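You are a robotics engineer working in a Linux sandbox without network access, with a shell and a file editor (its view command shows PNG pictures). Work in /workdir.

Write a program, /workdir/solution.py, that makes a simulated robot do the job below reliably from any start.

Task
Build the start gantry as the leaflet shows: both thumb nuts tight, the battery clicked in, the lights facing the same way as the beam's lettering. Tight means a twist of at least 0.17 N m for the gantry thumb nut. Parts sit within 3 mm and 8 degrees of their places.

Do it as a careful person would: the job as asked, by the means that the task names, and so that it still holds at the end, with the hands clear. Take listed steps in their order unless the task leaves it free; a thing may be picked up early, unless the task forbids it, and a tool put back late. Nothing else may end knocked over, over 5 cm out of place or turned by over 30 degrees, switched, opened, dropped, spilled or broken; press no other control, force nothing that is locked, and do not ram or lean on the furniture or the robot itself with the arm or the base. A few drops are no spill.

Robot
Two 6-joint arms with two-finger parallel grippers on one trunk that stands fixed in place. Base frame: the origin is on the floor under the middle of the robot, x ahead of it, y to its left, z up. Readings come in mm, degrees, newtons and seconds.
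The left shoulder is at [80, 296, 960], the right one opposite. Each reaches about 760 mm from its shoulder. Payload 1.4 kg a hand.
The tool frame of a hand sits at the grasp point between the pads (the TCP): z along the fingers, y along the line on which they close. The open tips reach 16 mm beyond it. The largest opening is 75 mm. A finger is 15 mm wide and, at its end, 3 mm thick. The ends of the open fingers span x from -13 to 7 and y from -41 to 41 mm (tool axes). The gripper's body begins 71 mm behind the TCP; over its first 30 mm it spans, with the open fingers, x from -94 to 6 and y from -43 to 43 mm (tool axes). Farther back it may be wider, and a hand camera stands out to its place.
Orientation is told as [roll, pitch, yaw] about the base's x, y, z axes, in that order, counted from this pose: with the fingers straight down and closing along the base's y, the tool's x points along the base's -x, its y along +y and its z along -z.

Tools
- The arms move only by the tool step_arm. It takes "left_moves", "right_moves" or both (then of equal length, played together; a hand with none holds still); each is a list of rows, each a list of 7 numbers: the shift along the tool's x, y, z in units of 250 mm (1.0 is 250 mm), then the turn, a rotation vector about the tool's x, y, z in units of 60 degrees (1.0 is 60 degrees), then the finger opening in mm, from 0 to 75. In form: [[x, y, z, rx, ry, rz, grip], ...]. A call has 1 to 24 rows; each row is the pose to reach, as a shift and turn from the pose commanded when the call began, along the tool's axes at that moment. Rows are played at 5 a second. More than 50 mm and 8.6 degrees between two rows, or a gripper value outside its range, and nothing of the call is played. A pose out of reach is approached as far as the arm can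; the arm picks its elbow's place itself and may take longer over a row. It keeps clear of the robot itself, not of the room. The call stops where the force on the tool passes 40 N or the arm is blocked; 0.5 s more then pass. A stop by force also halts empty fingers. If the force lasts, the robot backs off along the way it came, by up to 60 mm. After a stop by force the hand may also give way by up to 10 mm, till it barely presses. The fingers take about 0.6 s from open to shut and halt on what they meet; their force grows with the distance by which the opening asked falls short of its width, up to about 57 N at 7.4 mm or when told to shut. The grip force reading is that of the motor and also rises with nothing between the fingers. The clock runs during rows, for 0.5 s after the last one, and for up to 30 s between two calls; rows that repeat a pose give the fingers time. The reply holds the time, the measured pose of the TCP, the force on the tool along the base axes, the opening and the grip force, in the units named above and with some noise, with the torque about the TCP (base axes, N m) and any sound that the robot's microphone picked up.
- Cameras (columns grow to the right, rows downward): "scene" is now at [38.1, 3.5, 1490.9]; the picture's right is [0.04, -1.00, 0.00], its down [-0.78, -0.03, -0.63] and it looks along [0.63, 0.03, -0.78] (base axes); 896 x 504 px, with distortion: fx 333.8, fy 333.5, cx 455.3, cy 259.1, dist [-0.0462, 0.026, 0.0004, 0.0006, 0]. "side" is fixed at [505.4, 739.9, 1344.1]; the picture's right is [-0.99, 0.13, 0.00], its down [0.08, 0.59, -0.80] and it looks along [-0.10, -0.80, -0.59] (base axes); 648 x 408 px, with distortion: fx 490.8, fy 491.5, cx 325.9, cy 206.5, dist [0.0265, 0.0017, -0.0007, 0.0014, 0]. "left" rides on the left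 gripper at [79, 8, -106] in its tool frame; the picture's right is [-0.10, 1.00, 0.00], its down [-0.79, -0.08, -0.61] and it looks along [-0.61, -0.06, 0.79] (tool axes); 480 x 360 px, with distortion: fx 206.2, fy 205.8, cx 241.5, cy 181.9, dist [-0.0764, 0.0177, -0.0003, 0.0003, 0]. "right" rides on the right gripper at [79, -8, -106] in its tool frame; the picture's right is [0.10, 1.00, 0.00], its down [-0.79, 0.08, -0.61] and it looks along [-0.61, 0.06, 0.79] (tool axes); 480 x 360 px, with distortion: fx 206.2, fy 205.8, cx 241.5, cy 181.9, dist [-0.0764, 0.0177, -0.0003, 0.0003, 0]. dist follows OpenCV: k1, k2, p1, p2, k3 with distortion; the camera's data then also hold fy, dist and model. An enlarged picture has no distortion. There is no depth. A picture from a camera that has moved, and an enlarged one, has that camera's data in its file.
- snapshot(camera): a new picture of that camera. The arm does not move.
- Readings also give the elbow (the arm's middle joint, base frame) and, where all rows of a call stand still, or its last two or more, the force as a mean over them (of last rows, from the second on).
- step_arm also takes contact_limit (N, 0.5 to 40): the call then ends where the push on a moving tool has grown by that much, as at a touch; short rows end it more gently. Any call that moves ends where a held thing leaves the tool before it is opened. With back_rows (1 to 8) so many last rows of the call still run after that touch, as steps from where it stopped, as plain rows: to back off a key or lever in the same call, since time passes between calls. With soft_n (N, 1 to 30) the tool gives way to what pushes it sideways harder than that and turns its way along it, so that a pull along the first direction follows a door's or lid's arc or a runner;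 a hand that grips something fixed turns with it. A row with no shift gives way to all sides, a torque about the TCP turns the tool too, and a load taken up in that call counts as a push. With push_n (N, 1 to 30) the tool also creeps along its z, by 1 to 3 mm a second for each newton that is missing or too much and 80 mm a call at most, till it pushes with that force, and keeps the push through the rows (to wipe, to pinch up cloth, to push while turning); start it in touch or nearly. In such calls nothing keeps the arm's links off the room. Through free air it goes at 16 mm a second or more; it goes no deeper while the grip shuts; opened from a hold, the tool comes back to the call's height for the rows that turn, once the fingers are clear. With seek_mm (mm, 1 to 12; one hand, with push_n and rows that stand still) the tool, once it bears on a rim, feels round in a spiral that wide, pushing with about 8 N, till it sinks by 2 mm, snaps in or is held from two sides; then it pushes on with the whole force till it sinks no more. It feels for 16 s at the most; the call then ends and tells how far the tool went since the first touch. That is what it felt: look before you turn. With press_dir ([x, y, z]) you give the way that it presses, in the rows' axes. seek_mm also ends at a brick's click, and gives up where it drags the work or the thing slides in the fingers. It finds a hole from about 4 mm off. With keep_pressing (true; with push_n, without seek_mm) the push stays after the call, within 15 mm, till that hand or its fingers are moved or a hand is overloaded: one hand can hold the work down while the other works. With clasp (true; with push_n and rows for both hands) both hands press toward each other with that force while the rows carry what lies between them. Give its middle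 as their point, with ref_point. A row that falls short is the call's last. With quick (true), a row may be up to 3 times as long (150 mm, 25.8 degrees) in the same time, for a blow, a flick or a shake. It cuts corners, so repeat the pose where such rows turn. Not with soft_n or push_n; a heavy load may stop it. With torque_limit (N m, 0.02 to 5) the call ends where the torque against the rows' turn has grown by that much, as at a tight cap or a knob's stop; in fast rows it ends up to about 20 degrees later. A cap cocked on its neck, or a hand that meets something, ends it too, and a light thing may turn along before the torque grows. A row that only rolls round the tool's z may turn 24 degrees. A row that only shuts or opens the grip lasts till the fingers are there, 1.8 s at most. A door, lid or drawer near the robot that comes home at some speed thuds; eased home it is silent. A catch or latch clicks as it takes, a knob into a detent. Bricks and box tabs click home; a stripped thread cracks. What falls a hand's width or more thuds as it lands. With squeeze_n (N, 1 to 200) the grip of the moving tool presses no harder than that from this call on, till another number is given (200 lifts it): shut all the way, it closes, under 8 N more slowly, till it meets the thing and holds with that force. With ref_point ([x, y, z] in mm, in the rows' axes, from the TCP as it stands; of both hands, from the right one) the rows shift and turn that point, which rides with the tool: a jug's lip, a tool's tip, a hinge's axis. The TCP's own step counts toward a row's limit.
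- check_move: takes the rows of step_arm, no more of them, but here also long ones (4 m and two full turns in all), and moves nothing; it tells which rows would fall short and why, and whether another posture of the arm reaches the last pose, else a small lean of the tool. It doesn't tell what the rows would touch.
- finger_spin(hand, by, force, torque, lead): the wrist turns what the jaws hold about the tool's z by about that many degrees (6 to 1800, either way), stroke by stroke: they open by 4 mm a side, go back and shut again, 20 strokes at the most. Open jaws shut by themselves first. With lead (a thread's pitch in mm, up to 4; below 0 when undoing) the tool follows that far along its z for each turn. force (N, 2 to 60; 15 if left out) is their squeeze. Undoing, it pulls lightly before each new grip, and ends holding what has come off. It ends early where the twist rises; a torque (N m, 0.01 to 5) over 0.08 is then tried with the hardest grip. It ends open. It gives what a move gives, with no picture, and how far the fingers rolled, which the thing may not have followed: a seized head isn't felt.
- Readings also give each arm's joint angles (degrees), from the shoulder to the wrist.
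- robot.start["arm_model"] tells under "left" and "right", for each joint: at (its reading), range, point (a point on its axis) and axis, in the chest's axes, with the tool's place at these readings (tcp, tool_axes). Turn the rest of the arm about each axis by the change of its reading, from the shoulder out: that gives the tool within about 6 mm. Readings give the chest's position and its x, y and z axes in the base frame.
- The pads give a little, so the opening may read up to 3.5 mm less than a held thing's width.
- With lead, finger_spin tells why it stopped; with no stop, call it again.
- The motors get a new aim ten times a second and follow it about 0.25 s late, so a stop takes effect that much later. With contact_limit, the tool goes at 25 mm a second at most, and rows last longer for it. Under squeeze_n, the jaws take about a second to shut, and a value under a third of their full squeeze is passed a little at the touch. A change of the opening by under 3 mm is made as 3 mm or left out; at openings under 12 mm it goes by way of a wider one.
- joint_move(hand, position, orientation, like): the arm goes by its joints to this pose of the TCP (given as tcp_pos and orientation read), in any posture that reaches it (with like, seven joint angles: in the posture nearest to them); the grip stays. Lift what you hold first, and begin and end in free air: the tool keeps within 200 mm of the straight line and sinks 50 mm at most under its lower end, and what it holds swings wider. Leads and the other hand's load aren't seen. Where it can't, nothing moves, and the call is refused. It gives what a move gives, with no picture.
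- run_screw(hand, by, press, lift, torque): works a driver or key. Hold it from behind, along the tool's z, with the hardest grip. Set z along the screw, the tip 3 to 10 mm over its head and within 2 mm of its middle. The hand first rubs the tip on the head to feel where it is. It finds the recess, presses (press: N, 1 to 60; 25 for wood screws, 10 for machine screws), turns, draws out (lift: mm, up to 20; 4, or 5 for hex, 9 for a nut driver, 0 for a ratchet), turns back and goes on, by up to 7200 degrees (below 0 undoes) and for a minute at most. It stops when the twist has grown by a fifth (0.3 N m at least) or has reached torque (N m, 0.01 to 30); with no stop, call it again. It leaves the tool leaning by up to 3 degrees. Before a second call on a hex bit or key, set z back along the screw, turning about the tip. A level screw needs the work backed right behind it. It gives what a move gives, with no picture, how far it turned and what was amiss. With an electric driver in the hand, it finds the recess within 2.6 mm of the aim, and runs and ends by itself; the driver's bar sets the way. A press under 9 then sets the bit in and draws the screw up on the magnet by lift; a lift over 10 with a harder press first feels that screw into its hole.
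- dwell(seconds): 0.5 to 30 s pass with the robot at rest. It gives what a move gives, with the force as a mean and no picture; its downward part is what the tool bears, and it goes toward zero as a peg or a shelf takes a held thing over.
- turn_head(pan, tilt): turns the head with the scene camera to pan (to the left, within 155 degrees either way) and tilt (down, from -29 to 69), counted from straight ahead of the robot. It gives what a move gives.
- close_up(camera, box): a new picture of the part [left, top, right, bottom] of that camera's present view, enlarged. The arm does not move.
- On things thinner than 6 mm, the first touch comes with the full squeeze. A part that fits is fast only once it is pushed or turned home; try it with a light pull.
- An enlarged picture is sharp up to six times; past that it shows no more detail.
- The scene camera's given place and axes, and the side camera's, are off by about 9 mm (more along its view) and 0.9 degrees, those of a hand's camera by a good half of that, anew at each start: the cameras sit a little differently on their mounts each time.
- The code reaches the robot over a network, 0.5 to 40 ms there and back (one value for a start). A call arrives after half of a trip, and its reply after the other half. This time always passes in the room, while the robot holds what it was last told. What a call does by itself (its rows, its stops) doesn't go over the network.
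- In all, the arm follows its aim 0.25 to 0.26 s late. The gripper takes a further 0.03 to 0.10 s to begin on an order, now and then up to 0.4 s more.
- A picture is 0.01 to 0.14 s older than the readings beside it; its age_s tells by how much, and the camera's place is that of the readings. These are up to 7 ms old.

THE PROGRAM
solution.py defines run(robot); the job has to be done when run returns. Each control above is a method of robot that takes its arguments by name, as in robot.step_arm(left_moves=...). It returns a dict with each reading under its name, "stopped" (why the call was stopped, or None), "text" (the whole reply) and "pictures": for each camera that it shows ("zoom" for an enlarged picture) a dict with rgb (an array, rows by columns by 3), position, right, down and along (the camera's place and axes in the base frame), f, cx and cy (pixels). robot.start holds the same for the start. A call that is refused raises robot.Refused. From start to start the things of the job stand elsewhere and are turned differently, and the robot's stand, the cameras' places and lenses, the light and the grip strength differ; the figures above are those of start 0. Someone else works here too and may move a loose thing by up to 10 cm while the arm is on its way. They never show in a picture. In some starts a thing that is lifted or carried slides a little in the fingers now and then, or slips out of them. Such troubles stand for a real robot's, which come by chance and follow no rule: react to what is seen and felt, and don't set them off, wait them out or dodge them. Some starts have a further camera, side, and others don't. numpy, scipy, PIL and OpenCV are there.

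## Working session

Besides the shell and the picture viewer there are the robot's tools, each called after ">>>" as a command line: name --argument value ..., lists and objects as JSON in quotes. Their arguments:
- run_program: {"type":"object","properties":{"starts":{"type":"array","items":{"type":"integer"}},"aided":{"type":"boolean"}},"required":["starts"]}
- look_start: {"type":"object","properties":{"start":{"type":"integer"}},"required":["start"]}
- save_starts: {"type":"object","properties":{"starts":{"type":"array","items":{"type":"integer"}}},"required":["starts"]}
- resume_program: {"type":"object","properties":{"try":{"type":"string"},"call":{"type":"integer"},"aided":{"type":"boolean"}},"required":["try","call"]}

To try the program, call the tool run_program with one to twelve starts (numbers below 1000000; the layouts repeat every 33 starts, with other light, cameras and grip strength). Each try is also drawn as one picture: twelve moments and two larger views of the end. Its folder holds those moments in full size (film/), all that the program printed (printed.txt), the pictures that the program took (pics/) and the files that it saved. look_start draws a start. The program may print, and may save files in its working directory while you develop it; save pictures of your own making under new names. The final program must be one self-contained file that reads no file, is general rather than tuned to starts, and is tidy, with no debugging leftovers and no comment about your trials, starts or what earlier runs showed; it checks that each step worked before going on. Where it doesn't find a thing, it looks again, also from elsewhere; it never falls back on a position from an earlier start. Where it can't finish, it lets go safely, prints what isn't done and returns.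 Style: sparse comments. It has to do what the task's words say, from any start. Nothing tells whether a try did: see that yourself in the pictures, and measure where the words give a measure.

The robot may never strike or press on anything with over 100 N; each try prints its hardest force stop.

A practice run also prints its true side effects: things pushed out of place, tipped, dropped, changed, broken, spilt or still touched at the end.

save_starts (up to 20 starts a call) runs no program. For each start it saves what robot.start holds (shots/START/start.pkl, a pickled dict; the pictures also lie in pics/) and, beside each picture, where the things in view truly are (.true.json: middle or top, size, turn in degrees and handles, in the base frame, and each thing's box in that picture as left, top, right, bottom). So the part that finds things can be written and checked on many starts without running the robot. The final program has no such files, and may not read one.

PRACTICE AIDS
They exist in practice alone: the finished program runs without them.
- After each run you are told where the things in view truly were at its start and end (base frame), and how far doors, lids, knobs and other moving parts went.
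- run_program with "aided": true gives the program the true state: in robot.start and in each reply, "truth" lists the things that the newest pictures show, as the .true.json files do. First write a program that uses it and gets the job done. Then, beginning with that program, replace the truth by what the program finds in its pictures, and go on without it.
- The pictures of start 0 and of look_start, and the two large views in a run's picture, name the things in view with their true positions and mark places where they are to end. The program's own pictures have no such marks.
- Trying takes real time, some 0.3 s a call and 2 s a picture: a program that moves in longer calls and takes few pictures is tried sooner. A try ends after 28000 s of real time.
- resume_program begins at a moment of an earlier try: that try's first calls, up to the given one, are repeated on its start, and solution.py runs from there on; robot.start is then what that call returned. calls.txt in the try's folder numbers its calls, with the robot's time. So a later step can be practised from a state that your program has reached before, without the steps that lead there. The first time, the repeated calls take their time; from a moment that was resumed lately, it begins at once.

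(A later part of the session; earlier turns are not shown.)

View /workdir/v/m.png

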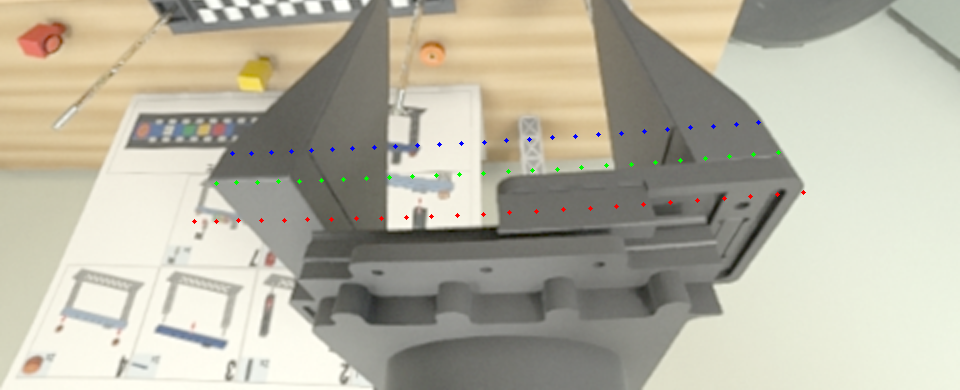

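```bash
cd /workdir && ls && wc -l src/*.py
```

```text
all25.sh
build.py
cap.py
ck.py
dev.py
dump.py
ed.py
exp
k0.py
ld.py
lg.sh
mock.py
mont.py
mt.py
pics
replay.py
runs
setd.py
shots
solution.py
src
st.py
start0
t1.py
t10.py
t11.py
t12.py
t13.py
t14.py
t15.py
t16.py
t17.py
t18.py
t19.py
t2.py
t20.py
t21.py
t22.py
t23.py
t24.py
t25.py
t26.py
t27.py
t28.py
t3.py
t4.py
t5.py
t6.py
t7.py
t8.py
t9.py
v
   197 src/a_geom.py
   268 src/b_shapes.py
   275 src/c_vision.py
   142 src/d_belief.py
   227 src/e_arm.py
   319 src/f_eyes.py
   300 src/g_plan.py
   313 src/h_job.py
   571 src/i_build.py
  2612 total
```

```bash
cd /workdir && cat src/a_geom.py src/b_shapes.py
```

```text
"""Builds the start gantry: finds the parts, plans grasps and regrasps, and fits each part under the hand's camera."""
import collections
import copy
import functools
import itertools
import math

import cv2
import numpy as np
from scipy.spatial.distance import cdist
from scipy.spatial.transform import Rotation

RAD = math.pi / 180
TABLE = 740.0
SIDE = {'left': 1, 'right': -1}
OTHER = {'left': 'right', 'right': 'left'}
EX, EY, EZ = np.eye(3)


# ---------------------------------------------------------------- frames

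def unit(v):
    v = np.asarray(v, float)
    return v / (np.linalg.norm(v, axis=-1, keepdims=True) + 1e-12)


def rx(a):
    c, s = math.cos(a), math.sin(a)
    return np.array([[1, 0, 0], [0, c, -s], [0, s, c]])


def ry(a):
    c, s = math.cos(a), math.sin(a)
    return np.array([[c, 0, s], [0, 1, 0], [-s, 0, c]])


def rz(a):
    c, s = math.cos(a), math.sin(a)
    return np.array([[c, -s, 0], [s, c, 0], [0, 0, 1]])


def tf(p=(0, 0, 0), R=None):
    T = np.eye(4)
    T[:3, 3] = p
    if R is not None:
        T[:3, :3] = R
    return T


def inv(T):
    return tf(-T[:3, :3].T @ T[:3, 3], T[:3, :3].T)


def apply(T, P):
    return np.asarray(P, float) @ T[:3, :3].T + T[:3, 3]


def rotvec(R):
    return Rotation.from_matrix(R[:3, :3]).as_rotvec()


def turn(v):
    return cv2.Rodrigues(np.asarray(v, float))[0]


def nudged(T, d):
    """T shifted by d[:3] and turned about its own origin by d[3:], both in the outer axes."""
    return tf(T[:3, 3] + d[:3], turn(d[3:6]) @ T[:3, :3])


def gap(A, B):
    """The nudge that takes B to A."""
    return np.r_[A[:3, 3] - B[:3, 3], rotvec(A[:3, :3] @ B[:3, :3].T)]


def lever(arm):
    """Turns a nudge about one point into the same nudge about a point that lies `arm` away."""
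    M = np.eye(6)
    M[:3, 3:] = np.cross(arm, np.eye(3))
    return M


def axes(T):
    return np.kron(np.eye(2), T[:3, :3])


def variance(shift, angle):
    """The covariance of a nudge with these standard errors, in mm and degrees."""
    return np.diag(np.r_[np.broadcast_to(shift, 3), np.broadcast_to(angle, 3) * RAD] ** 2)


def raised(T, dz):
    return tf((0, 0, dz)) @ T


def backed_off(T, distance):
    return T @ tf((0, 0, -distance))


def heading(T):
    return math.atan2(T[1, 0], T[0, 0])


def read_pose(reply, hand):
    R = Rotation.from_euler('xyz', reply[hand + '_orientation'], degrees=True).as_matrix()
    return tf(reply[hand + '_tcp_pos'], R @ np.diag([-1.0, 1, -1]))


def camera_pose(picture):
    U, _, V = np.linalg.svd(np.array([picture['right'], picture['down'], picture['along']], float).T)
    return tf(picture['position'], U @ V)


# ---------------------------------------------------------------- arm kinematics

Q_LOW = np.array([-100, -60, -80, -84, -84, -114]) * RAD
Q_HIGH = np.array([100, 110, 78, 84, 84, 114]) * RAD
CHAIN = (((0, 0, 0), 2), ((20, 0, 0), 1), ((0, 0, 264), 1), ((245, 0, 60), 1), ((74, 0, 0), 2), ((0, 0, 0), 0))
WRIST_TO_TOOL = tf((166.3, 0, -44), ry(90 * RAD))
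MASSES = ((1, (0, 0, 132), 1.4), (2, (125, 0, 50), 1.0), (3, (60, 0, 40), 0.5), (4, (30, 0, 0), 0.4),
          (5, (75, 0, -8), 0.75))


def shoulder(hand):
    return np.array([60, 300 * SIDE[hand], 960.0])


def links(hand, q):
    """The frames at the six joints and at the tool, for one set of joint angles or for many."""
    T, frames = tf(shoulder(hand)), []
    for j, (offset, axis) in enumerate(CHAIN):
        A = np.tile(tf(offset), q.shape[:-1] + (1, 1))
        a, b = (axis + 1) % 3, (axis + 2) % 3
        A[..., a, a] = A[..., b, b] = np.cos(q[..., j])
        A[..., b, a] = np.sin(q[..., j])
        A[..., a, b] = -A[..., b, a]
        T = T @ A
        frames.append(T)
    return frames + [T @ WRIST_TO_TOOL]


def fk(hand, q):
    return links(hand, q)[6]


def joint_lines(frames):
    return np.array([T[:3, a] for T, (_, a) in zip(frames, CHAIN)]), np.array([T[:3, 3] for T in frames[:6]])


def jacobian(hand, q, point=None):
    frames = links(hand, q)
    ways, places = joint_lines(frames)
    return np.vstack([np.cross(ways, (frames[6][:3, 3] if point is None else point) - places).T, ways.T])


def loads(hand, q):
    """The torque of the arm's own weight on each joint, in N m."""
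    frames = links(hand, q)
    ways, places = joint_lines(frames)
    torque = np.zeros(6)
    for last, centre, mass in MASSES:
        arm = apply(frames[last], centre) - places
        torque[:last + 1] += (ways[:, 1] * arm[:, 0] - ways[:, 0] * arm[:, 1])[:last + 1] * mass * 9.81e-3
    return torque


def ik(hand, T):
    """Joint angles for one tool pose or for many; not a number where the arm is too short."""
    W = T @ inv(WRIST_TO_TOOL)
    w = W[..., :3, 3] - shoulder(hand)
    q1 = np.arctan2(w[..., 1], w[..., 0])
    c, s = np.cos(q1)[..., None], np.sin(q1)[..., None]
    ahead, aside = c * W[..., 0, :3] + s * W[..., 1, :3], c * W[..., 1, :3] - s * W[..., 0, :3]
    pitch = np.arctan2(-W[..., 2, 0], ahead[..., 0])
    r = np.hypot(w[..., 0], w[..., 1]) - 20 - 74 * np.cos(pitch)
    z = w[..., 2] + 74 * np.sin(pitch)
    a, b, d = 264, math.hypot(245, 60), np.hypot(r, z)
    with np.errstate(invalid='ignore'):
        q2 = np.arctan2(r, z) - np.arccos((a * a + d * d - b * b) / (2 * a * d))
        q3 = math.pi - np.arccos((a * a + b * b - d * d) / (2 * a * b)) - math.atan2(245, 60)
    return np.stack([q1, q2, q3, pitch - q2 - q3, np.arcsin(aside[..., 0].clip(-1, 1)),
                     np.arctan2(-aside[..., 2], aside[..., 1])], -1)


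def room(q):
    """How many degrees the joints keep from the ends of their ranges; below 0 out of reach."""
    return np.nan_to_num(np.minimum(q - Q_LOW, Q_HIGH - q).min(-1) / RAD, nan=-99)


def read_joints(reply, hand):
    """The joint readings, sharpened by the finer reading of the tool's pose."""
    j, s = reply[hand + '_joint angles'], SIDE[hand]
    q = np.array([-s * j[0], j[1], j[3] - 90, j[4], s * (j[5] - 90), -s * j[6]]) * RAD
    w = np.array([10] * 3 + [18 / RAD] * 3)
    A = np.vstack([jacobian(hand, q) * w[:, None], np.eye(6) * 20 / RAD])
    b = np.r_[gap(read_pose(reply, hand), fk(hand, q)) * w, np.zeros(6)]
    return q + np.linalg.lstsq(A, b, rcond=None)[0]


# ---------------------------------------------------------------- the parts' shapes

ANY, RED, YELLOW, GREEN, ORANGE, BLUE, GREY, DARK, WHITE, TEAL, WOOD, SHADE, CHEQUER = range(13)


def ring(radius, n=24, centre=(0, 0)):
    a = np.arange(n) * 2 * math.pi / n
    return np.c_[np.cos(a), np.sin(a)] * radius + centre


def rectangle(x0, x1, y0, y1):
    return np.array([(x0, y0), (x1, y0), (x1, y1), (x0, y1)], float)


def sides(outline):
    """Start, vector and outward normal of each side of an anticlockwise outline."""
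    d = np.roll(outline, -1, 0) - outline
    return outline, d, unit(np.c_[d[:, 1], -d[:, 0]])


def lifted(xy, z):
    xy = np.atleast_2d(xy)
    return np.c_[xy, np.full(len(xy), float(z))]


class Shape:
    """Convex solids and painted marks, sampled along their edges and over their skin."""

    def __init__(self, step, grain):
        self.step, self.grain = step, grain
        self.hulls, self.blocks, self.edges, self.skin = [], [], [], []

    def line(self, F, a, b, n1, n2, out, colour, radius=0.0, crease=True):
        length = np.linalg.norm(b - a)
        n = max(1, round(length / self.step))
        R = F[:3, :3]
        rest = np.r_[R @ unit(b - a), R @ n1, R @ n2, R @ out, radius, crease, colour, length / n, len(self.edges)]
        points = apply(F, a + np.outer((np.arange(n) + 0.5) / n, b - a))
        self.edges.append(np.c_[points, np.tile(rest, (n, 1))])

    def patch(self, F, corner, u, v, normal, colour, outline=None):
        nu, nv = (max(1, round(np.linalg.norm(d) / self.grain)) for d in (u, v))
        a, b = (g.reshape(-1, 1) for g in np.meshgrid((np.arange(nu) + 0.5) / nu, (np.arange(nv) + 0.5) / nv))
        P = corner + a * u + b * v
        if outline is not None:
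            start, _, out = sides(outline)
            P = P[(P[:, :2] @ out.T <= (start * out).sum(1)).all(1)]
        rest = np.r_[F[:3, :3] @ normal, np.linalg.norm(np.cross(u, v)) / (nu * nv), colour]
        self.skin.append(np.c_[apply(F, P), np.tile(rest, (len(P), 1))])

    def prism(self, outline, z0, z1, colour, F=tf(), radius=0.0, edges=True, block=True):
        start, d, out = sides(outline)
        lo, hi = outline.min(0), outline.max(0)
        normals = np.vstack([lifted(out, 0), EZ, -EZ]) @ F[:3, :3].T
        offsets = np.r_[(start * out).sum(1), z1, -z0] - 0.3 * radius - 0.15
        self.hulls.append((normals, offsets + normals @ F[:3, 3]))
        if block:
            self.blocks.append((F @ tf(np.r_[(lo + hi) / 2, (z0 + z1) / 2]), np.r_[hi - lo, z1 - z0] / 2))
        for z, n in ((z0, -EZ), (z1, EZ)):
            self.patch(F, np.r_[lo, z], (hi - lo)[0] * EX, (hi - lo)[1] * EY, n, colour, outline)
        core = outline - radius * (out + np.roll(out, 1, 0))
        out = lifted(out, 0)
        for i, (a, b) in enumerate(zip(core, np.roll(core, -1, 0))):
            self.patch(F, np.r_[start[i], z0], np.r_[d[i], 0], (z1 - z0) * EZ, out[i], colour)
            if edges:
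                low, high, sharp = z0 + radius, z1 - radius, radius < 0.7
                for z, n in ((low, -EZ), (high, EZ)):
                    self.line(F, np.r_[a, z], np.r_[b, z], out[i], n, out[i] + n, colour, radius, sharp)
                self.line(F, np.r_[a, low], np.r_[a, high], out[i], out[i - 1], out[i] + out[i - 1], colour,
                          radius, sharp and len(outline) == 4)

    def box(self, x0, x1, y0, y1, z0, z1, colour, **more):
        self.prism(rectangle(x0, x1, y0, y1), z0, z1, colour, **more)

    def loft(self, low, high, colour, edges=True, capped=False):
        """A tapering block between two anticlockwise quadrangles."""
        rise, run = high - low, np.roll(low, -1, 0) - low
        out = unit(np.cross(run, rise))
        normals = np.vstack([out, -EZ, EZ])
        self.hulls.append((normals, (normals * np.vstack([low, low[0], high[0]])).sum(1) - 0.15))
        for i in range(4 * edges):
            top = high[(i + 1) % 4] - high[i]
            self.patch(tf(), low[i] + (run[i] - top) / 4, (run[i] + top) / 2, rise[i] - (run[i] - top) / 2, out[i], colour)
            self.line(tf(), low[i], high[i], out[i], out[i - 1], out[i] + out[i - 1], colour, crease=False)
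            if capped:
                self.line(tf(), high[i], high[(i + 1) % 4], out[i], EZ, out[i] + EZ, colour, crease=False)

    def rim(self, outline, which, colour, F):
        start, d, out = (lifted(v, 0) for v in sides(outline))
        for i in which:
            self.line(F, start[i], start[i] + d[i], EZ, EZ, out[i], colour)

    def mark(self, outline, z, colour, F=tf(), edges=True):
        start, _, out = sides(outline)
        self.rim(outline, range(len(outline) * edges), colour, F @ tf((0, 0, z)))
        for S in self.skin:
            P = apply(inv(F), S[:, :3])
            inside = (P[:, :2] @ out.T <= (start * out).sum(1)).all(1) & (abs(P[:, 2] - z) < 0.5)
            S[inside & (S[:, 3:6] @ F[:3, 2] > 0.9), 7] = colour

    def socket(self, x, half, wall, z0, z1, colour, edges=True):
        a, b = half
        self.box(x - a - wall, x + a + wall, -b - wall, -b, z0, z1, colour, edges=False)
        self.box(x - a - wall, x + a + wall, b, b + wall, z0, z1, colour, edges=False)
        self.box(x - a - wall, x - a, -b, b, z0, z1, colour, edges=False)
        self.box(x + a, x + a + wall, -b, b, z0, z1, colour, edges=False)
        start, d, out = (lifted(v, 0) for v in sides(rectangle(x - a - wall, x + a + wall, -b - wall, b + wall)))
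        for i, corner in enumerate(start + z1 * EZ if edges else ()):
            self.line(tf(), corner, corner + d[i], out[i], EZ, out[i] + EZ, colour)
            self.line(tf(), corner - (z1 - z0) * EZ, corner, out[i], out[i - 1], out[i] + out[i - 1], colour)

    def done(self):
        self.edges, self.skin = np.vstack([np.zeros((0, 20))] + self.edges), np.vstack(self.skin)
        self.normals = np.vstack([n for n, _ in self.hulls])
        self.offsets = np.concatenate([d for _, d in self.hulls])
        self.firsts = np.cumsum([0] + [len(d) for _, d in self.hulls[:-1]])
        self.corners = np.vstack([apply(T, half * CUBE) for T, half in self.blocks])
        self.centre = (self.corners.min(0) + self.corners.max(0)) / 2
        self.reach = np.linalg.norm(self.corners - self.centre, axis=1).max()
        return self

    def hides(self, points, eye):
        """Which of the points this shape hides from the eye; both are given in its frame."""
        if not len(points):
            return np.zeros(0, bool)
        height = points @ self.normals.T - self.offsets
        rate = (eye - points) @ self.normals.T
        t = -height / np.where(abs(rate) < 1e-9, 1e-9, rate)
        enter = np.maximum.reduceat(np.where(rate < 0, t, 0), self.firsts, axis=1)
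        leave = np.minimum.reduceat(np.where(rate >= 0, t, 1), self.firsts, axis=1)
        return (np.maximum(enter, 0) < np.minimum(leave, 1)).any(1)


CUBE = np.array(list(itertools.product((-1, 1), repeat=3)), float)
FRONT = tf(R=rx(90 * RAD))
TABLE_DEPTH, TABLE_WIDTH = 525.0, 1045.0
ROD_X, ROD_TOP, PLATE, TOWER, BEAM = 125.0, 159.0, 6.8, 120.0, 16.0
LIGHT_X = {'red': -30.0, 'yellow': 0.0, 'green': 30.0}
FLAG_X, BATTERY_X, PEG = D('flagx', 72.0), D('batx', -72.0), 12.0


def base_shape():
    s = Shape(2.0, 4.7)
    s.box(-149.7, 149.7, -34.9, 34.9, PLATE - 4.9, PLATE, DARK, radius=0.6)
    s.box(-140, 140, -25, 25, 0, PLATE - 4.9, ANY, edges=False)
    for i, j in itertools.product(range(-7, 8), range(-1, 2)):
        if (i + j) % 2 == 0:
            s.mark(rectangle(-7, 7, -7, 7) + (14 * i, 14 * j), PLATE + 0.4, WHITE)
    for x in (-ROD_X, ROD_X):
        s.socket(x, (13, 13), 3, PLATE, PLATE + 8, DARK, edges=False)
        s.prism(ring(2.95, 12, (x, 0)), PLATE, ROD_TOP - 0.7, ANY)
        s.mark(ring(2.1, 12, (x, 0)), ROD_TOP, ANY)
    return s.done()


def beam_shape():
    s = Shape(1.5, 4.0)
    t = D('beam', 16.0)
    s.box(-D('beaml', 143), D('beaml', 143), -D('beamw', 13), D('beamw', 13), 0, t, BLUE, radius=D('beamr', 0.01))
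    for F, z in ((tf(), t), (tf(R=rx(math.pi)), 0)):
        for x in (-D('holex', ROD_X), D('holex', ROD_X)):
            s.mark(ring(D('holer', 3.4), 16, (x, 0)), z, ANY, F)
        h = D('sqhole', 5.35)
        for x in (-D('lightx', 30), 0, D('lightx', 30), D('flagx', 72.0)):
            s.mark(rectangle(x - h, x + h, -h, h), z, ANY, F)
    bx = D('batx', -72.0)
    s.socket(bx, (D('sockl', 13.6), D('sockw', 9.15)), 3, t, t + D('sockh', 7), BLUE)
    for x in (-D('studx', 6), D('studx', 6)):
        s.mark(ring(D('studr', 3), 12, (bx + x, 0)), t + D('studz', 0.1), WHITE)
    s.mark(rectangle(-38, 38, 3, 13), 13, ANY, FRONT, edges=False)
    return s.done()


def tower_shape():
    s = Shape(1.5, 4.0)
    w = D('towerw', 12.0)
    s.box(-w, w, -w, w, D('tower0', 0), D('tower1', TOWER), GREY, radius=D('towerr', 0.71))
    for F, z in ((tf(), TOWER), (tf(R=rx(math.pi)), 0)):
        s.mark(ring(D('bore', 3.4), 16), z, ANY, F)
    return s.done()


def nut_shape():
    s = Shape(1.0, 2.0)
    s.prism(ring(D('nutr', 12.6), 36), D('nut0', 0.5), D('nut1', 12.0), ORANGE)
    s.mark(ring(D('insr', 4.6), 16), D('insz', 12.3), ANY)
    s.mark(ring(D('nutbore', 2.8), 16), D('insz', 12.3), ANY)
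    return s.done()


def battery_shape():
    s = Shape(1.0, 2.0)
    s.box(-D('batw', 13), D('batw', 13), -D('batt', 8.5), D('batt', 8.5), 0, D('batl', 46), DARK, radius=D('batr', 1.3))
    w = D('labw', 12.4)
    s.mark(rectangle(-w, w, D('s0', 36.7), D('s1', 40.6)), D('batt', 8.5), TEAL, FRONT)
    s.mark(rectangle(-w, w, D('s2', 33.3), D('s3', 35.05)), D('batt', 8.5), TEAL, FRONT)
    s.mark(rectangle(-9, 9, 7, 29), 8.5, ANY, FRONT, edges=False)
    return s.done()


def light_shape(colour):
    s = Shape(1.0, 2.0)
    p = D('peg', 5.0)
    s.box(-p, p, -p, p, 0, PEG, colour, radius=D('pegr', 0.5))
    s.box(-D('lw', 12), D('lw', 12), -D('ld', 10), D('ld', 10), D('l0', PEG), D('l1', 40), colour, radius=D('lr', 2.0))
    s.prism(ring(D('ringr', 10.0), 24, (0, D('ringz', 26.6))), D('ld', 10), D('ringd', 13), DARK, FRONT)
    s.mark(ring(D('ringi', 8.7), 24, (0, D('ringz', 26.6))), D('ringd', 13), ANY, FRONT)
    return s.done()


def flag_shape():
    s = Shape(1.0, 2.0)
    p = D('peg', 5.0)
    s.box(-p, p, -p, p, 0, PEG, WHITE, radius=D('pegr', 0.5))
    s.box(-D('fw', 9), D('fw', 9), -D('fw', 9), D('fw', 9), D('f0', PEG), D('f1', 34.0), WHITE, radius=D('fr', 1.5))
    s.prism(ring(D('poler', 1.5), 8), D('f1', 34.0), D('pole1', 88), ANY)
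    x0, x1, z0, z1 = D('cx0', 1.2), D('cx1', 37.3), D('cz0', 59), D('cz1', 86)
    s.box(x0, x1, -0.4, 0.4, z0, z1, WHITE, edges=False)
    for F, sign in ((FRONT, 1), (tf(R=rz(math.pi)) @ FRONT, -1)):
        for i, j in itertools.product(range(4), range(3)):
            a, b = sorted(sign * (x0 + (x1 - x0) * k / 4) for k in (i, i + 1))
            s.mark(rectangle(a, b, z0 + (z1 - z0) * j / 3, z0 + (z1 - z0) * (j + 1) / 3), 0.4, ANY, F)
    return s.done()


def hand_shape(width):
    """The fingers at this opening and the gripper's body, in the tool's frame."""
    s = Shape(1.0, 4.0)
    stations = ((-62, -80, 1, 25), (-45, D('b3', -56.2), D('i3', 2.4), D('t3', 21.7)), (D('z2', -11.1), D('b2', -29.7), D('i2', 1.0), D('t2', 7.55)),
                (D('z1', 2.4), D('b1', -16.9), D('i1', 0.12), D('t1', 5.15)), (16, D('b0', -4.65), D('i0', 0.13), D('t0', 2.7)))
    for side in (1, -1):
        rings = [lifted(rectangle(back, 6.5, *sorted(side * (width / 2 + np.array(faces)))), z)
                 for z, back, *faces in stations]
        for k in range(4):
            s.loft(rings[k], rings[k + 1], DARK, edges=k > 0, capped=k == 3)
    s.box(-94, 12, -width / 2 - 26, width / 2 + 26, -95, -54, ANY, edges=False)
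    return s.done()


def leaflet_shape():
    """A tent of two leaning sheets, from the middle of its front foot; only that foot stands out from the wall."""
    s = Shape(4.0, 10.0)
    front, w = tf(R=rx(-D('lean', 17) * RAD)), D('leafw', 210)
    for F in (front, tf((0, 160, 0), rz(math.pi)) @ front):
        s.box(-w, w, 0, 0.4, 0, 300, ANY, F=F, edges=False)
    for strip in ((-w, w, 0, 12), (-w, 12 - w, 0, 90), (w - 12, w, 0, 90)):
        s.mark(rectangle(*strip), 0, WHITE, front @ FRONT, edges=False)
    s.rim(rectangle(-w, w, 0, 90), (0, 1, 3), WHITE, front @ FRONT)
    return s.done()


def rack_shape():
    s = Shape(1.5, 4.0)
    s.box(-D('rackl', 104.7), D('rackl', 104.7), -D('rackw', 18), D('rackw', 18), 0, D('rackh', 16), ANY)
    for x in (-1.5, -0.5, 0.5, 1.5):
        s.mark(rectangle(-D('rackq', 5.6), D('rackq', 5.6), -D('rackq', 5.6), D('rackq', 5.6)) + (x * D('rackp', 52), 0), D('rackh', 16), SHADE)
    return s.done()


def table_shape():
    """The table's top, from its far right corner."""
    s = Shape(8.0, 40.0)
    top = rectangle(-TABLE_DEPTH, 0, 0, TABLE_WIDTH)
    s.prism(top, -0.4, 0, WOOD, edges=False)
    s.rim(top, (0, 1, 2), WOOD, tf())
    return s.done()
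```

```bash
cd /workdir && cat src/g_plan.py
```

```text
# ---------------------------------------------------------------- room to move

FINGER = np.array([(16, -4.65, 2.7), (2.4, -16.9, 5.15), (-11, -29.7, 7.6), (-45, -56, 21.7), (-62, -80, 25)])
BODY = np.array([(-44, 0, z, 33) for z in (-110, -140, -170)] + [(90, 0, -118, 24), (60, 0, -125, 14), (35, 0, -128, 14),
                                                                  (10, 0, -130, 14)], float)
LIMBS = ((1, (0, 0, 264), 50), (2, (80, 0, 50), 45), (2, (160, 0, 60), 42), (3, (0, 0, 0), 45), (3, (35, 0, 55), 38),
         (3, (74, 0, 20), 38), (3, (74, 0, 68), 36))


@functools.lru_cache(32)
def hand_balls(width):
    """Balls that fill the hand, as x, y, z and radius in the tool's frame; the fingers' come first."""
    balls = []
    for z, n in ((14.6, 3), (8.5, 3), (2.4, 4), (-4, 4), (-11, 4), (-21, 4), (-32, 4), (-45, 3)):
        back, thick = (np.interp(z, FINGER[::-1, 0], FINGER[::-1, k]) for k in (1, 2))
        balls += [(x, side * (width + thick) / 2, z, thick / 2) for side in (1, -1)
                  for x in np.linspace(back + thick / 2, 6.5 - thick / 2, n)]
    half = max(43, width / 2 + 25) - 16
    balls += [(x, y, -76, 20) for x in np.linspace(-77, -11, 4) for y in np.linspace(-half, half, 4)]
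    return np.vstack([balls, BODY])


FINGER_BALLS = 58


def arm_balls(hand, q, width, load=np.zeros((0, 4))):
    """The middles and radii of the balls that fill an arm and its load, for one set of joint angles or for many."""
    frames, own = links(hand, q), np.vstack([hand_balls(round(width)), load])
    P = own[:, :3] @ frames[6][..., :3, :3].swapaxes(-1, -2) + frames[6][..., None, :3, 3]
    limbs = np.stack([frames[j][..., :3, :3] @ np.array(p, float) + frames[j][..., :3, 3] for j, p, _ in LIMBS], -2)
    return np.concatenate([P, limbs], -2), np.r_[own[:, 3], [r for _, _, r in LIMBS]]


class Balls:
    """An arm without its fingers, as something that hides things."""

    def __init__(self, hand, q, width):
        P, radii = (a[FINGER_BALLS:] for a in arm_balls(hand, q, width))
        self.P, self.radii = P, radii + 6
        self.centre = (P.min(0) + P.max(0)) / 2
        self.reach = np.linalg.norm(P - self.centre, axis=1).max() + 50

    def hides(self, points, eye):
        rays, d = points - eye, self.P - eye
        lengths = (rays ** 2).sum(1)[:, None]
        along = rays @ d.T
        t = np.clip(along / lengths, 0, 1)
        return ((d ** 2).sum(1) - 2 * t * along + t * t * lengths < self.radii ** 2).any(1)


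ROBOT_BLOCKS = [(tf((-75, 0, 446)), np.array([225, 400, 447.0])), (tf((-20, 0, 1250)), np.array([90, 110, 360.0]))]


def block_distance(P, T, half):
    d = abs((P - T[:3, 3]) @ T[:3, :3]) - half
    d, inside = np.maximum(d, 0), np.minimum(np.maximum(np.maximum(d[..., 0], d[..., 1]), d[..., 2]), 0)
    return np.sqrt(np.einsum('...i,...i', d, d)) + inside


def shape_balls(shape, T):
    """Balls that hold a shape's blocks, in the frame in which it has the pose T."""
    balls = []
    for B, half in shape.blocks:
        pitch = max(np.sort(half)[1], 6) if np.sort(half)[0] > 4 else 6
        counts = np.maximum(np.round(half / pitch), 1).astype(int)
        cells = itertools.product(*(((np.arange(n) + 0.5) / n * 2 - 1) * h for n, h in zip(counts, half)))
        balls += [np.r_[apply(T @ B, p), 0.8 * np.linalg.norm(half / counts)] for p in cells]
    return np.array(balls)


class World:
    """What one arm has to keep clear of, in the robot's frame."""

    def __init__(self, eyes, hand, layout, other_q=None):
        belief, other = eyes.belief, eyes.arms[OTHER[hand]]
        self.hand, self.back = hand, inv(belief.pose('robot'))
        self.table = self.back @ belief.pose('table')
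        self.other = arm_balls(other.hand, other.q if other_q is None else other_q, other.width)
        self.things = []
        for name, T in layout:
            shape, T = eyes.shape(name), self.back @ T
            corners = apply(T, shape.corners)
            self.things.append((corners.min(0), corners.max(0), 5 * (name == 'leaflet'),
                                [(T @ B, half) for B, half in shape.blocks]))

    def clearance(self, q, width, load=np.zeros((0, 4)), enough=25):
        """For each set of joint angles, the millimetres to spare; the fingers need least and may go near the table."""
        P, radii = arm_balls(self.hand, q, width, load)
        radii = radii + np.r_[[0] * FINGER_BALLS, [4] * (len(radii) - FINGER_BALLS - len(LIMBS) - len(load)),
                              [0] * len(load), [8] * len(LIMBS)]
        x, y, z = np.moveaxis((P - self.table[:3, 3]) @ self.table[:3, :3], -1, 0)
        z = z - radii
        z[:, :FINGER_BALLS] = np.minimum(5 * z[:, :FINGER_BALLS] - 6, z[:, :FINGER_BALLS] + 6)
        spare = np.minimum(np.minimum(np.minimum(-x, y) - radii - 5, z), enough).ravel()
        P, radii = P.reshape(-1, 3), np.tile(radii, len(q))
        x, y, z, span = *P.T, radii + enough
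        robot = [((-300, -400, 0), (150, 400, 1600), 8, ROBOT_BLOCKS)]
        for lo, hi, margin, blocks in self.things + robot:
            near = np.nonzero((z - span < hi[2]) & (x - span < hi[0]) & (x + span > lo[0]) & (y - span < hi[1])
                              & (y + span > lo[1]))[0]
            for T, half in blocks if len(near) else ():
                spare[near] = np.minimum(spare[near], block_distance(P[near], T, half) - radii[near] - margin)
        Q, sizes = self.other
        near = np.nonzero((y - span < Q[:, 1].max() + 70) & (y + span > Q[:, 1].min() - 70))[0]
        if len(near):
            spare[near] = np.minimum(spare[near], (cdist(P[near], Q[::2]) - sizes[::2]).min(1) - radii[near] - 20)
        return spare.reshape(len(q), -1).min(1)

    def cost(self, poses, width, rise=30, rough=False, slack=0):
        """What it costs to hold the tool at each pose, to back out of it and to rise from it; infinite if it can't."""
        poses = self.back @ poses
        cost, left = np.full(len(poses), np.inf), np.nonzero(poses[:, 2, 2] < 0.3)[0]
        moves = [(0, 0)] + [(40, 0), (0, rise), (20, 0), (0, rise / 3), (0, rise * 2 / 3)][:0 if rough else 3 + 2 * (rise > 50)]
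        joints, spare, angles = np.full(len(poses), 99.0), np.full(len(poses), 12.0), []
        for back, up in moves:
            angles.append(np.zeros((len(poses), 6)))
            angles[-1][left] = ik(self.hand, backed_off(raised(poses[left], up), back))
            joints[left] = np.minimum(joints[left], room(angles[-1][left]) - 5 * rough + slack)
            left = left[joints[left] > 2.5]
        for q in angles if not rough else ():
            if len(left):
                spare[left] = np.minimum(spare[left], self.clearance(q[left], width, enough=12) + slack)
                left = left[spare[left] > 0.8]
        cost[left] = 5 / (joints[left] - 1) + 3 / spare[left] + 0.5 * (1 + poses[left, 2, 2])
        return cost

    def route(self, start, end, width, load=np.zeros((0, 4))):
        """Joint angles to pass on a clear way between two postures; a narrow way only where there is no wide one."""
        for margin in (20, 11, 5):
            path = self.explore(start, end, width, load, margin)
            if path:
                return path
        raise Trouble(f'no clear way was found for the {self.hand} arm')

    def explore(self, start, end, width, load, margin):
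        ends = self.clearance(np.array([start, end]), width, load)
        places = fk(self.hand, np.array([start, end]))[:, :3, 3]

        def shortfall(q):
            away = cdist(fk(self.hand, q)[:, :3, 3], places) + 60 * cdist(q, [start, end])
            needed = (ends - 1.5 - 0.1 * abs(ends) + 0.007 * margin * away).min(1)
            return np.minimum(needed, margin) - self.clearance(q, width, load)

        def length(a, b):
            return abs(b - a) @ JOINT_ARMS

        def clear(a, b):
            return shortfall(np.linspace(a, b, 3 + int(length(a, b) / 22))[1:]).max() <= 0

        def exits(q):
            T = fk(self.hand, q)
            vias = ik(self.hand, np.array([raised(backed_off(T, back), up) for back, up in EXITS]))
            return [[q]] + [[q, via] for via in vias[room(vias) > 0] if clear(q, via)]

        if clear(start, end):
            return [end]
        trees = [exits(start), exits(end)]
        for a, b in sorted(itertools.product(*trees), key=lambda pair: len(pair[0]) + len(pair[1]))[1:]:
            if clear(a[-1], b[-1]):
                return a[1:] + b[::-1]
        random = np.random.default_rng(margin)
        for spread in np.geomspace(0.12, 0.9, 14):
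            share = random.uniform(-0.1, 1.1, (40, 1)).clip(0, 1)
            vias = start + share * (end - start) + spread * (random.normal(size=(40, 6)) * (0.5, 0.5, 0.6, 1, 0.7, 0.8)
                                                             - (0, 0.5, 0.3, -0.6, 0, 0))
            vias = vias[room(vias) > 1]
            vias = vias[shortfall(vias) <= -2] if len(vias) else vias
            for via in sorted(vias, key=lambda via: length(start, via) + length(via, end))[:10]:
                joined = []
                for tree in trees:
                    nearest = sorted(tree[1:], key=lambda path: length(path[-1], via))[:2]
                    path = next((path for path in tree[:1] + nearest if clear(path[-1], via)), None)
                    if path:
                        joined.append(path)
                        tree.append(path + [via])
                if len(joined) == 2:
                    return joined[0][1:] + [via] + joined[1][::-1]
        return None


EXITS = ((0, 50), (50, 0), (40, 40), (0, 110))
JOINT_ARMS = np.array([450, 450, 400, 250, 170, 110.0])


# ---------------------------------------------------------------- grasps

OPENING = 14
TIPS = np.array([(6.5, 0, 16), (-4.65, 0, 16), (-16.9, 0, 2.4)])
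PAD = np.array([(x, 0, z) for z in np.arange(-13, 16, 2.0) for x in np.arange(-29.5, 6, 2.0)
                if x > np.interp(z, FINGER[::-1, 0], FINGER[::-1, 1])])


class Grasps:
    """The ways to pinch a thing: the tool's pose in its frame, the width between the fingers, and a cost."""

    def __init__(self, thing):
        found = []
        for axis, low, high, points in thing.pinches:
            width, flat = high[axis] - low[axis] + 2, [k for k in range(3) if k != axis]
            low, high = np.array(low)[flat], np.array(high)[flat]

            def area(G):
                on = apply(G, PAD)[:, flat]
                return 4 * np.clip(np.minimum(on - low, high - on).min(1) / 2 + 0.5, 0, 1).sum()

            for sign, angle in itertools.product((1,) if len(thing.twins) > 1 else (1, -1), range(0, 360, 15)):
                y, z = sign * np.eye(3)[axis], -np.eye(3)[flat[1]]
                R = np.c_[np.cross(y, z), y, z] @ ry(angle * RAD)
                poses = [backed_off(tf(point, R), depth) @ tf((max(0, 2.5 - 0.3 * depth), 0, 0))
                         for point in points for depth in (11, 7, 2, -5)]
                if not points and R[2, 2] < 0.1:
                    floor = 2.3 - (TIPS @ R.T)[:, 2].min()
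                    poses = [max((tf((x, 0, floor), R) for x in range(-14, 15)), key=lambda G: area(G) - G[:3, 2] @ G[:3, 3])]
                found += [(G, width, 90 / min(area(G), 320)) for G in poses
                          if area(G) >= 45 + 15 * bool(points) and self.fits(thing.shape, G, width)]
        self.poses, self.widths, self.costs = (np.array(a) for a in zip(*found))

    @staticmethod
    def fits(shape, G, width):
        for opening, back, least in ((0, 0, -0.5), (OPENING, 0, 2), (OPENING, 15, 2), (OPENING, 30, 2)):
            balls = hand_balls(round(width + opening))
            P = apply(backed_off(G, back), balls[:, :3])
            radii = balls[:, 3] + 4 * (np.arange(len(balls)) >= FINGER_BALLS)
            if min((block_distance(P, T, half) - radii).min() for T, half in shape.blocks) < least:
                return False
        return True

    def table(self, world, poses, rise=30, only=None, rough=False):
        """The cost of each grasp on the thing at each of these poses."""
        cost = np.full((len(poses), len(self.poses)), np.inf)
        for width in np.unique(self.widths):
            which = np.nonzero((self.widths == width) & (True if only is None else only))[0]
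            tools = (np.array(poses)[:, None] @ self.poses[which]).reshape(-1, 4, 4)
            cost[:, which] = world.cost(tools, width + OPENING, rise, rough).reshape(len(poses), -1)
        return cost

    def above_table(self, T):
        """Which grasps keep the hand above the table."""
        balls = hand_balls(40)
        tools = T @ self.poses
        return (tools[:, 2, :3] @ balls[:, :3].T + tools[:, 2, 3:] - balls[:, 3]).min(1) > TABLE + 1.2


def on_beam(T):
    return T[2, 3] > TABLE + TOWER


def plan(worlds, thing, grasps, start, goals, rise, rests, now=None):
    """The first move that leads to a goal: hand, grasp, the twin that it takes, and where to put the thing down first.

    `rests` gives the poses in which it may be put down, by tilt. With the worlds as they are `now`, a first move is
    made in those, and has to end on the table."""
    twins = start @ thing.twins
    picks = {hand: grasps.table(world, twins) + grasps.costs for hand, world in (now or worlds).items()}
    first = np.array([picks[hand].min(0) for hand in worlds])
    last = np.array([grasps.table(world, goals, rise).min(0) for world in worlds.values()])
    if not (np.isfinite(first).any() and np.isfinite(last).any()):
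        return None

    def move(cost, stop):
        h, g = np.unravel_index(cost.argmin(), cost.shape)
        hand = list(worlds)[h]
        return Move(hand, g, thing.twins[picks[hand][:, g].argmin()], stop, cost.min())

    best = move(first + last + (np.inf if now else 0), None)
    if best.cost < first.min() + last.min() + REGRASP:
        return best
    stops, extra, costs = [], [], []
    for poses, tippy in rests():
        twins = poses[:, None] @ thing.twins
        rough = [[grasps.table(world, twins[:, k], only=grasps.above_table(twins[0, k]), rough=True)
                  for k in range(len(thing.twins))] for world in worlds.values()]
        stops, extra, costs = stops + list(poses), extra + list(tippy), costs + [np.min(rough, axis=1)]
    if not stops:
        return best if np.isfinite(best.cost) else None
    costs, extra, checked = np.concatenate(costs, axis=1), np.array(extra) + REGRASP, set()
    barred = np.array([np.inf if now and on_beam(T) else 0 for T in stops])
    for _ in range(80):
        onward, then = last, []
        for _ in range(2):
            then.append((costs + (onward + grasps.costs)[:, None]).min((0, 2)) + extra)
            onward = np.minimum(last, (costs + then[-1][:, None]).min(1))
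        total = costs + first[:, None] + (then[-1] + barred)[:, None]
        n = total.min((0, 2)).argmin()
        if total.min() >= best.cost:
            break
        h, g = np.unravel_index((costs[:, n] + onward + grasps.costs).argmin(), last.shape)
        unchecked = ({n} | ({(costs[h, :, g] + then[0]).argmin()} if onward[h, g] < last[h, g] else set())) - checked
        if not unchecked:
            return move(total[:, n], stops[n])
        for k in unchecked:
            costs[:, k] = [grasps.table(world, stops[k] @ thing.twins).min(0) for world in worlds.values()]
        checked |= unchecked
    return best if np.isfinite(best.cost) else None


REGRASP = 2.0
Move = collections.namedtuple('Move', 'hand grasp twin stop cost')
```

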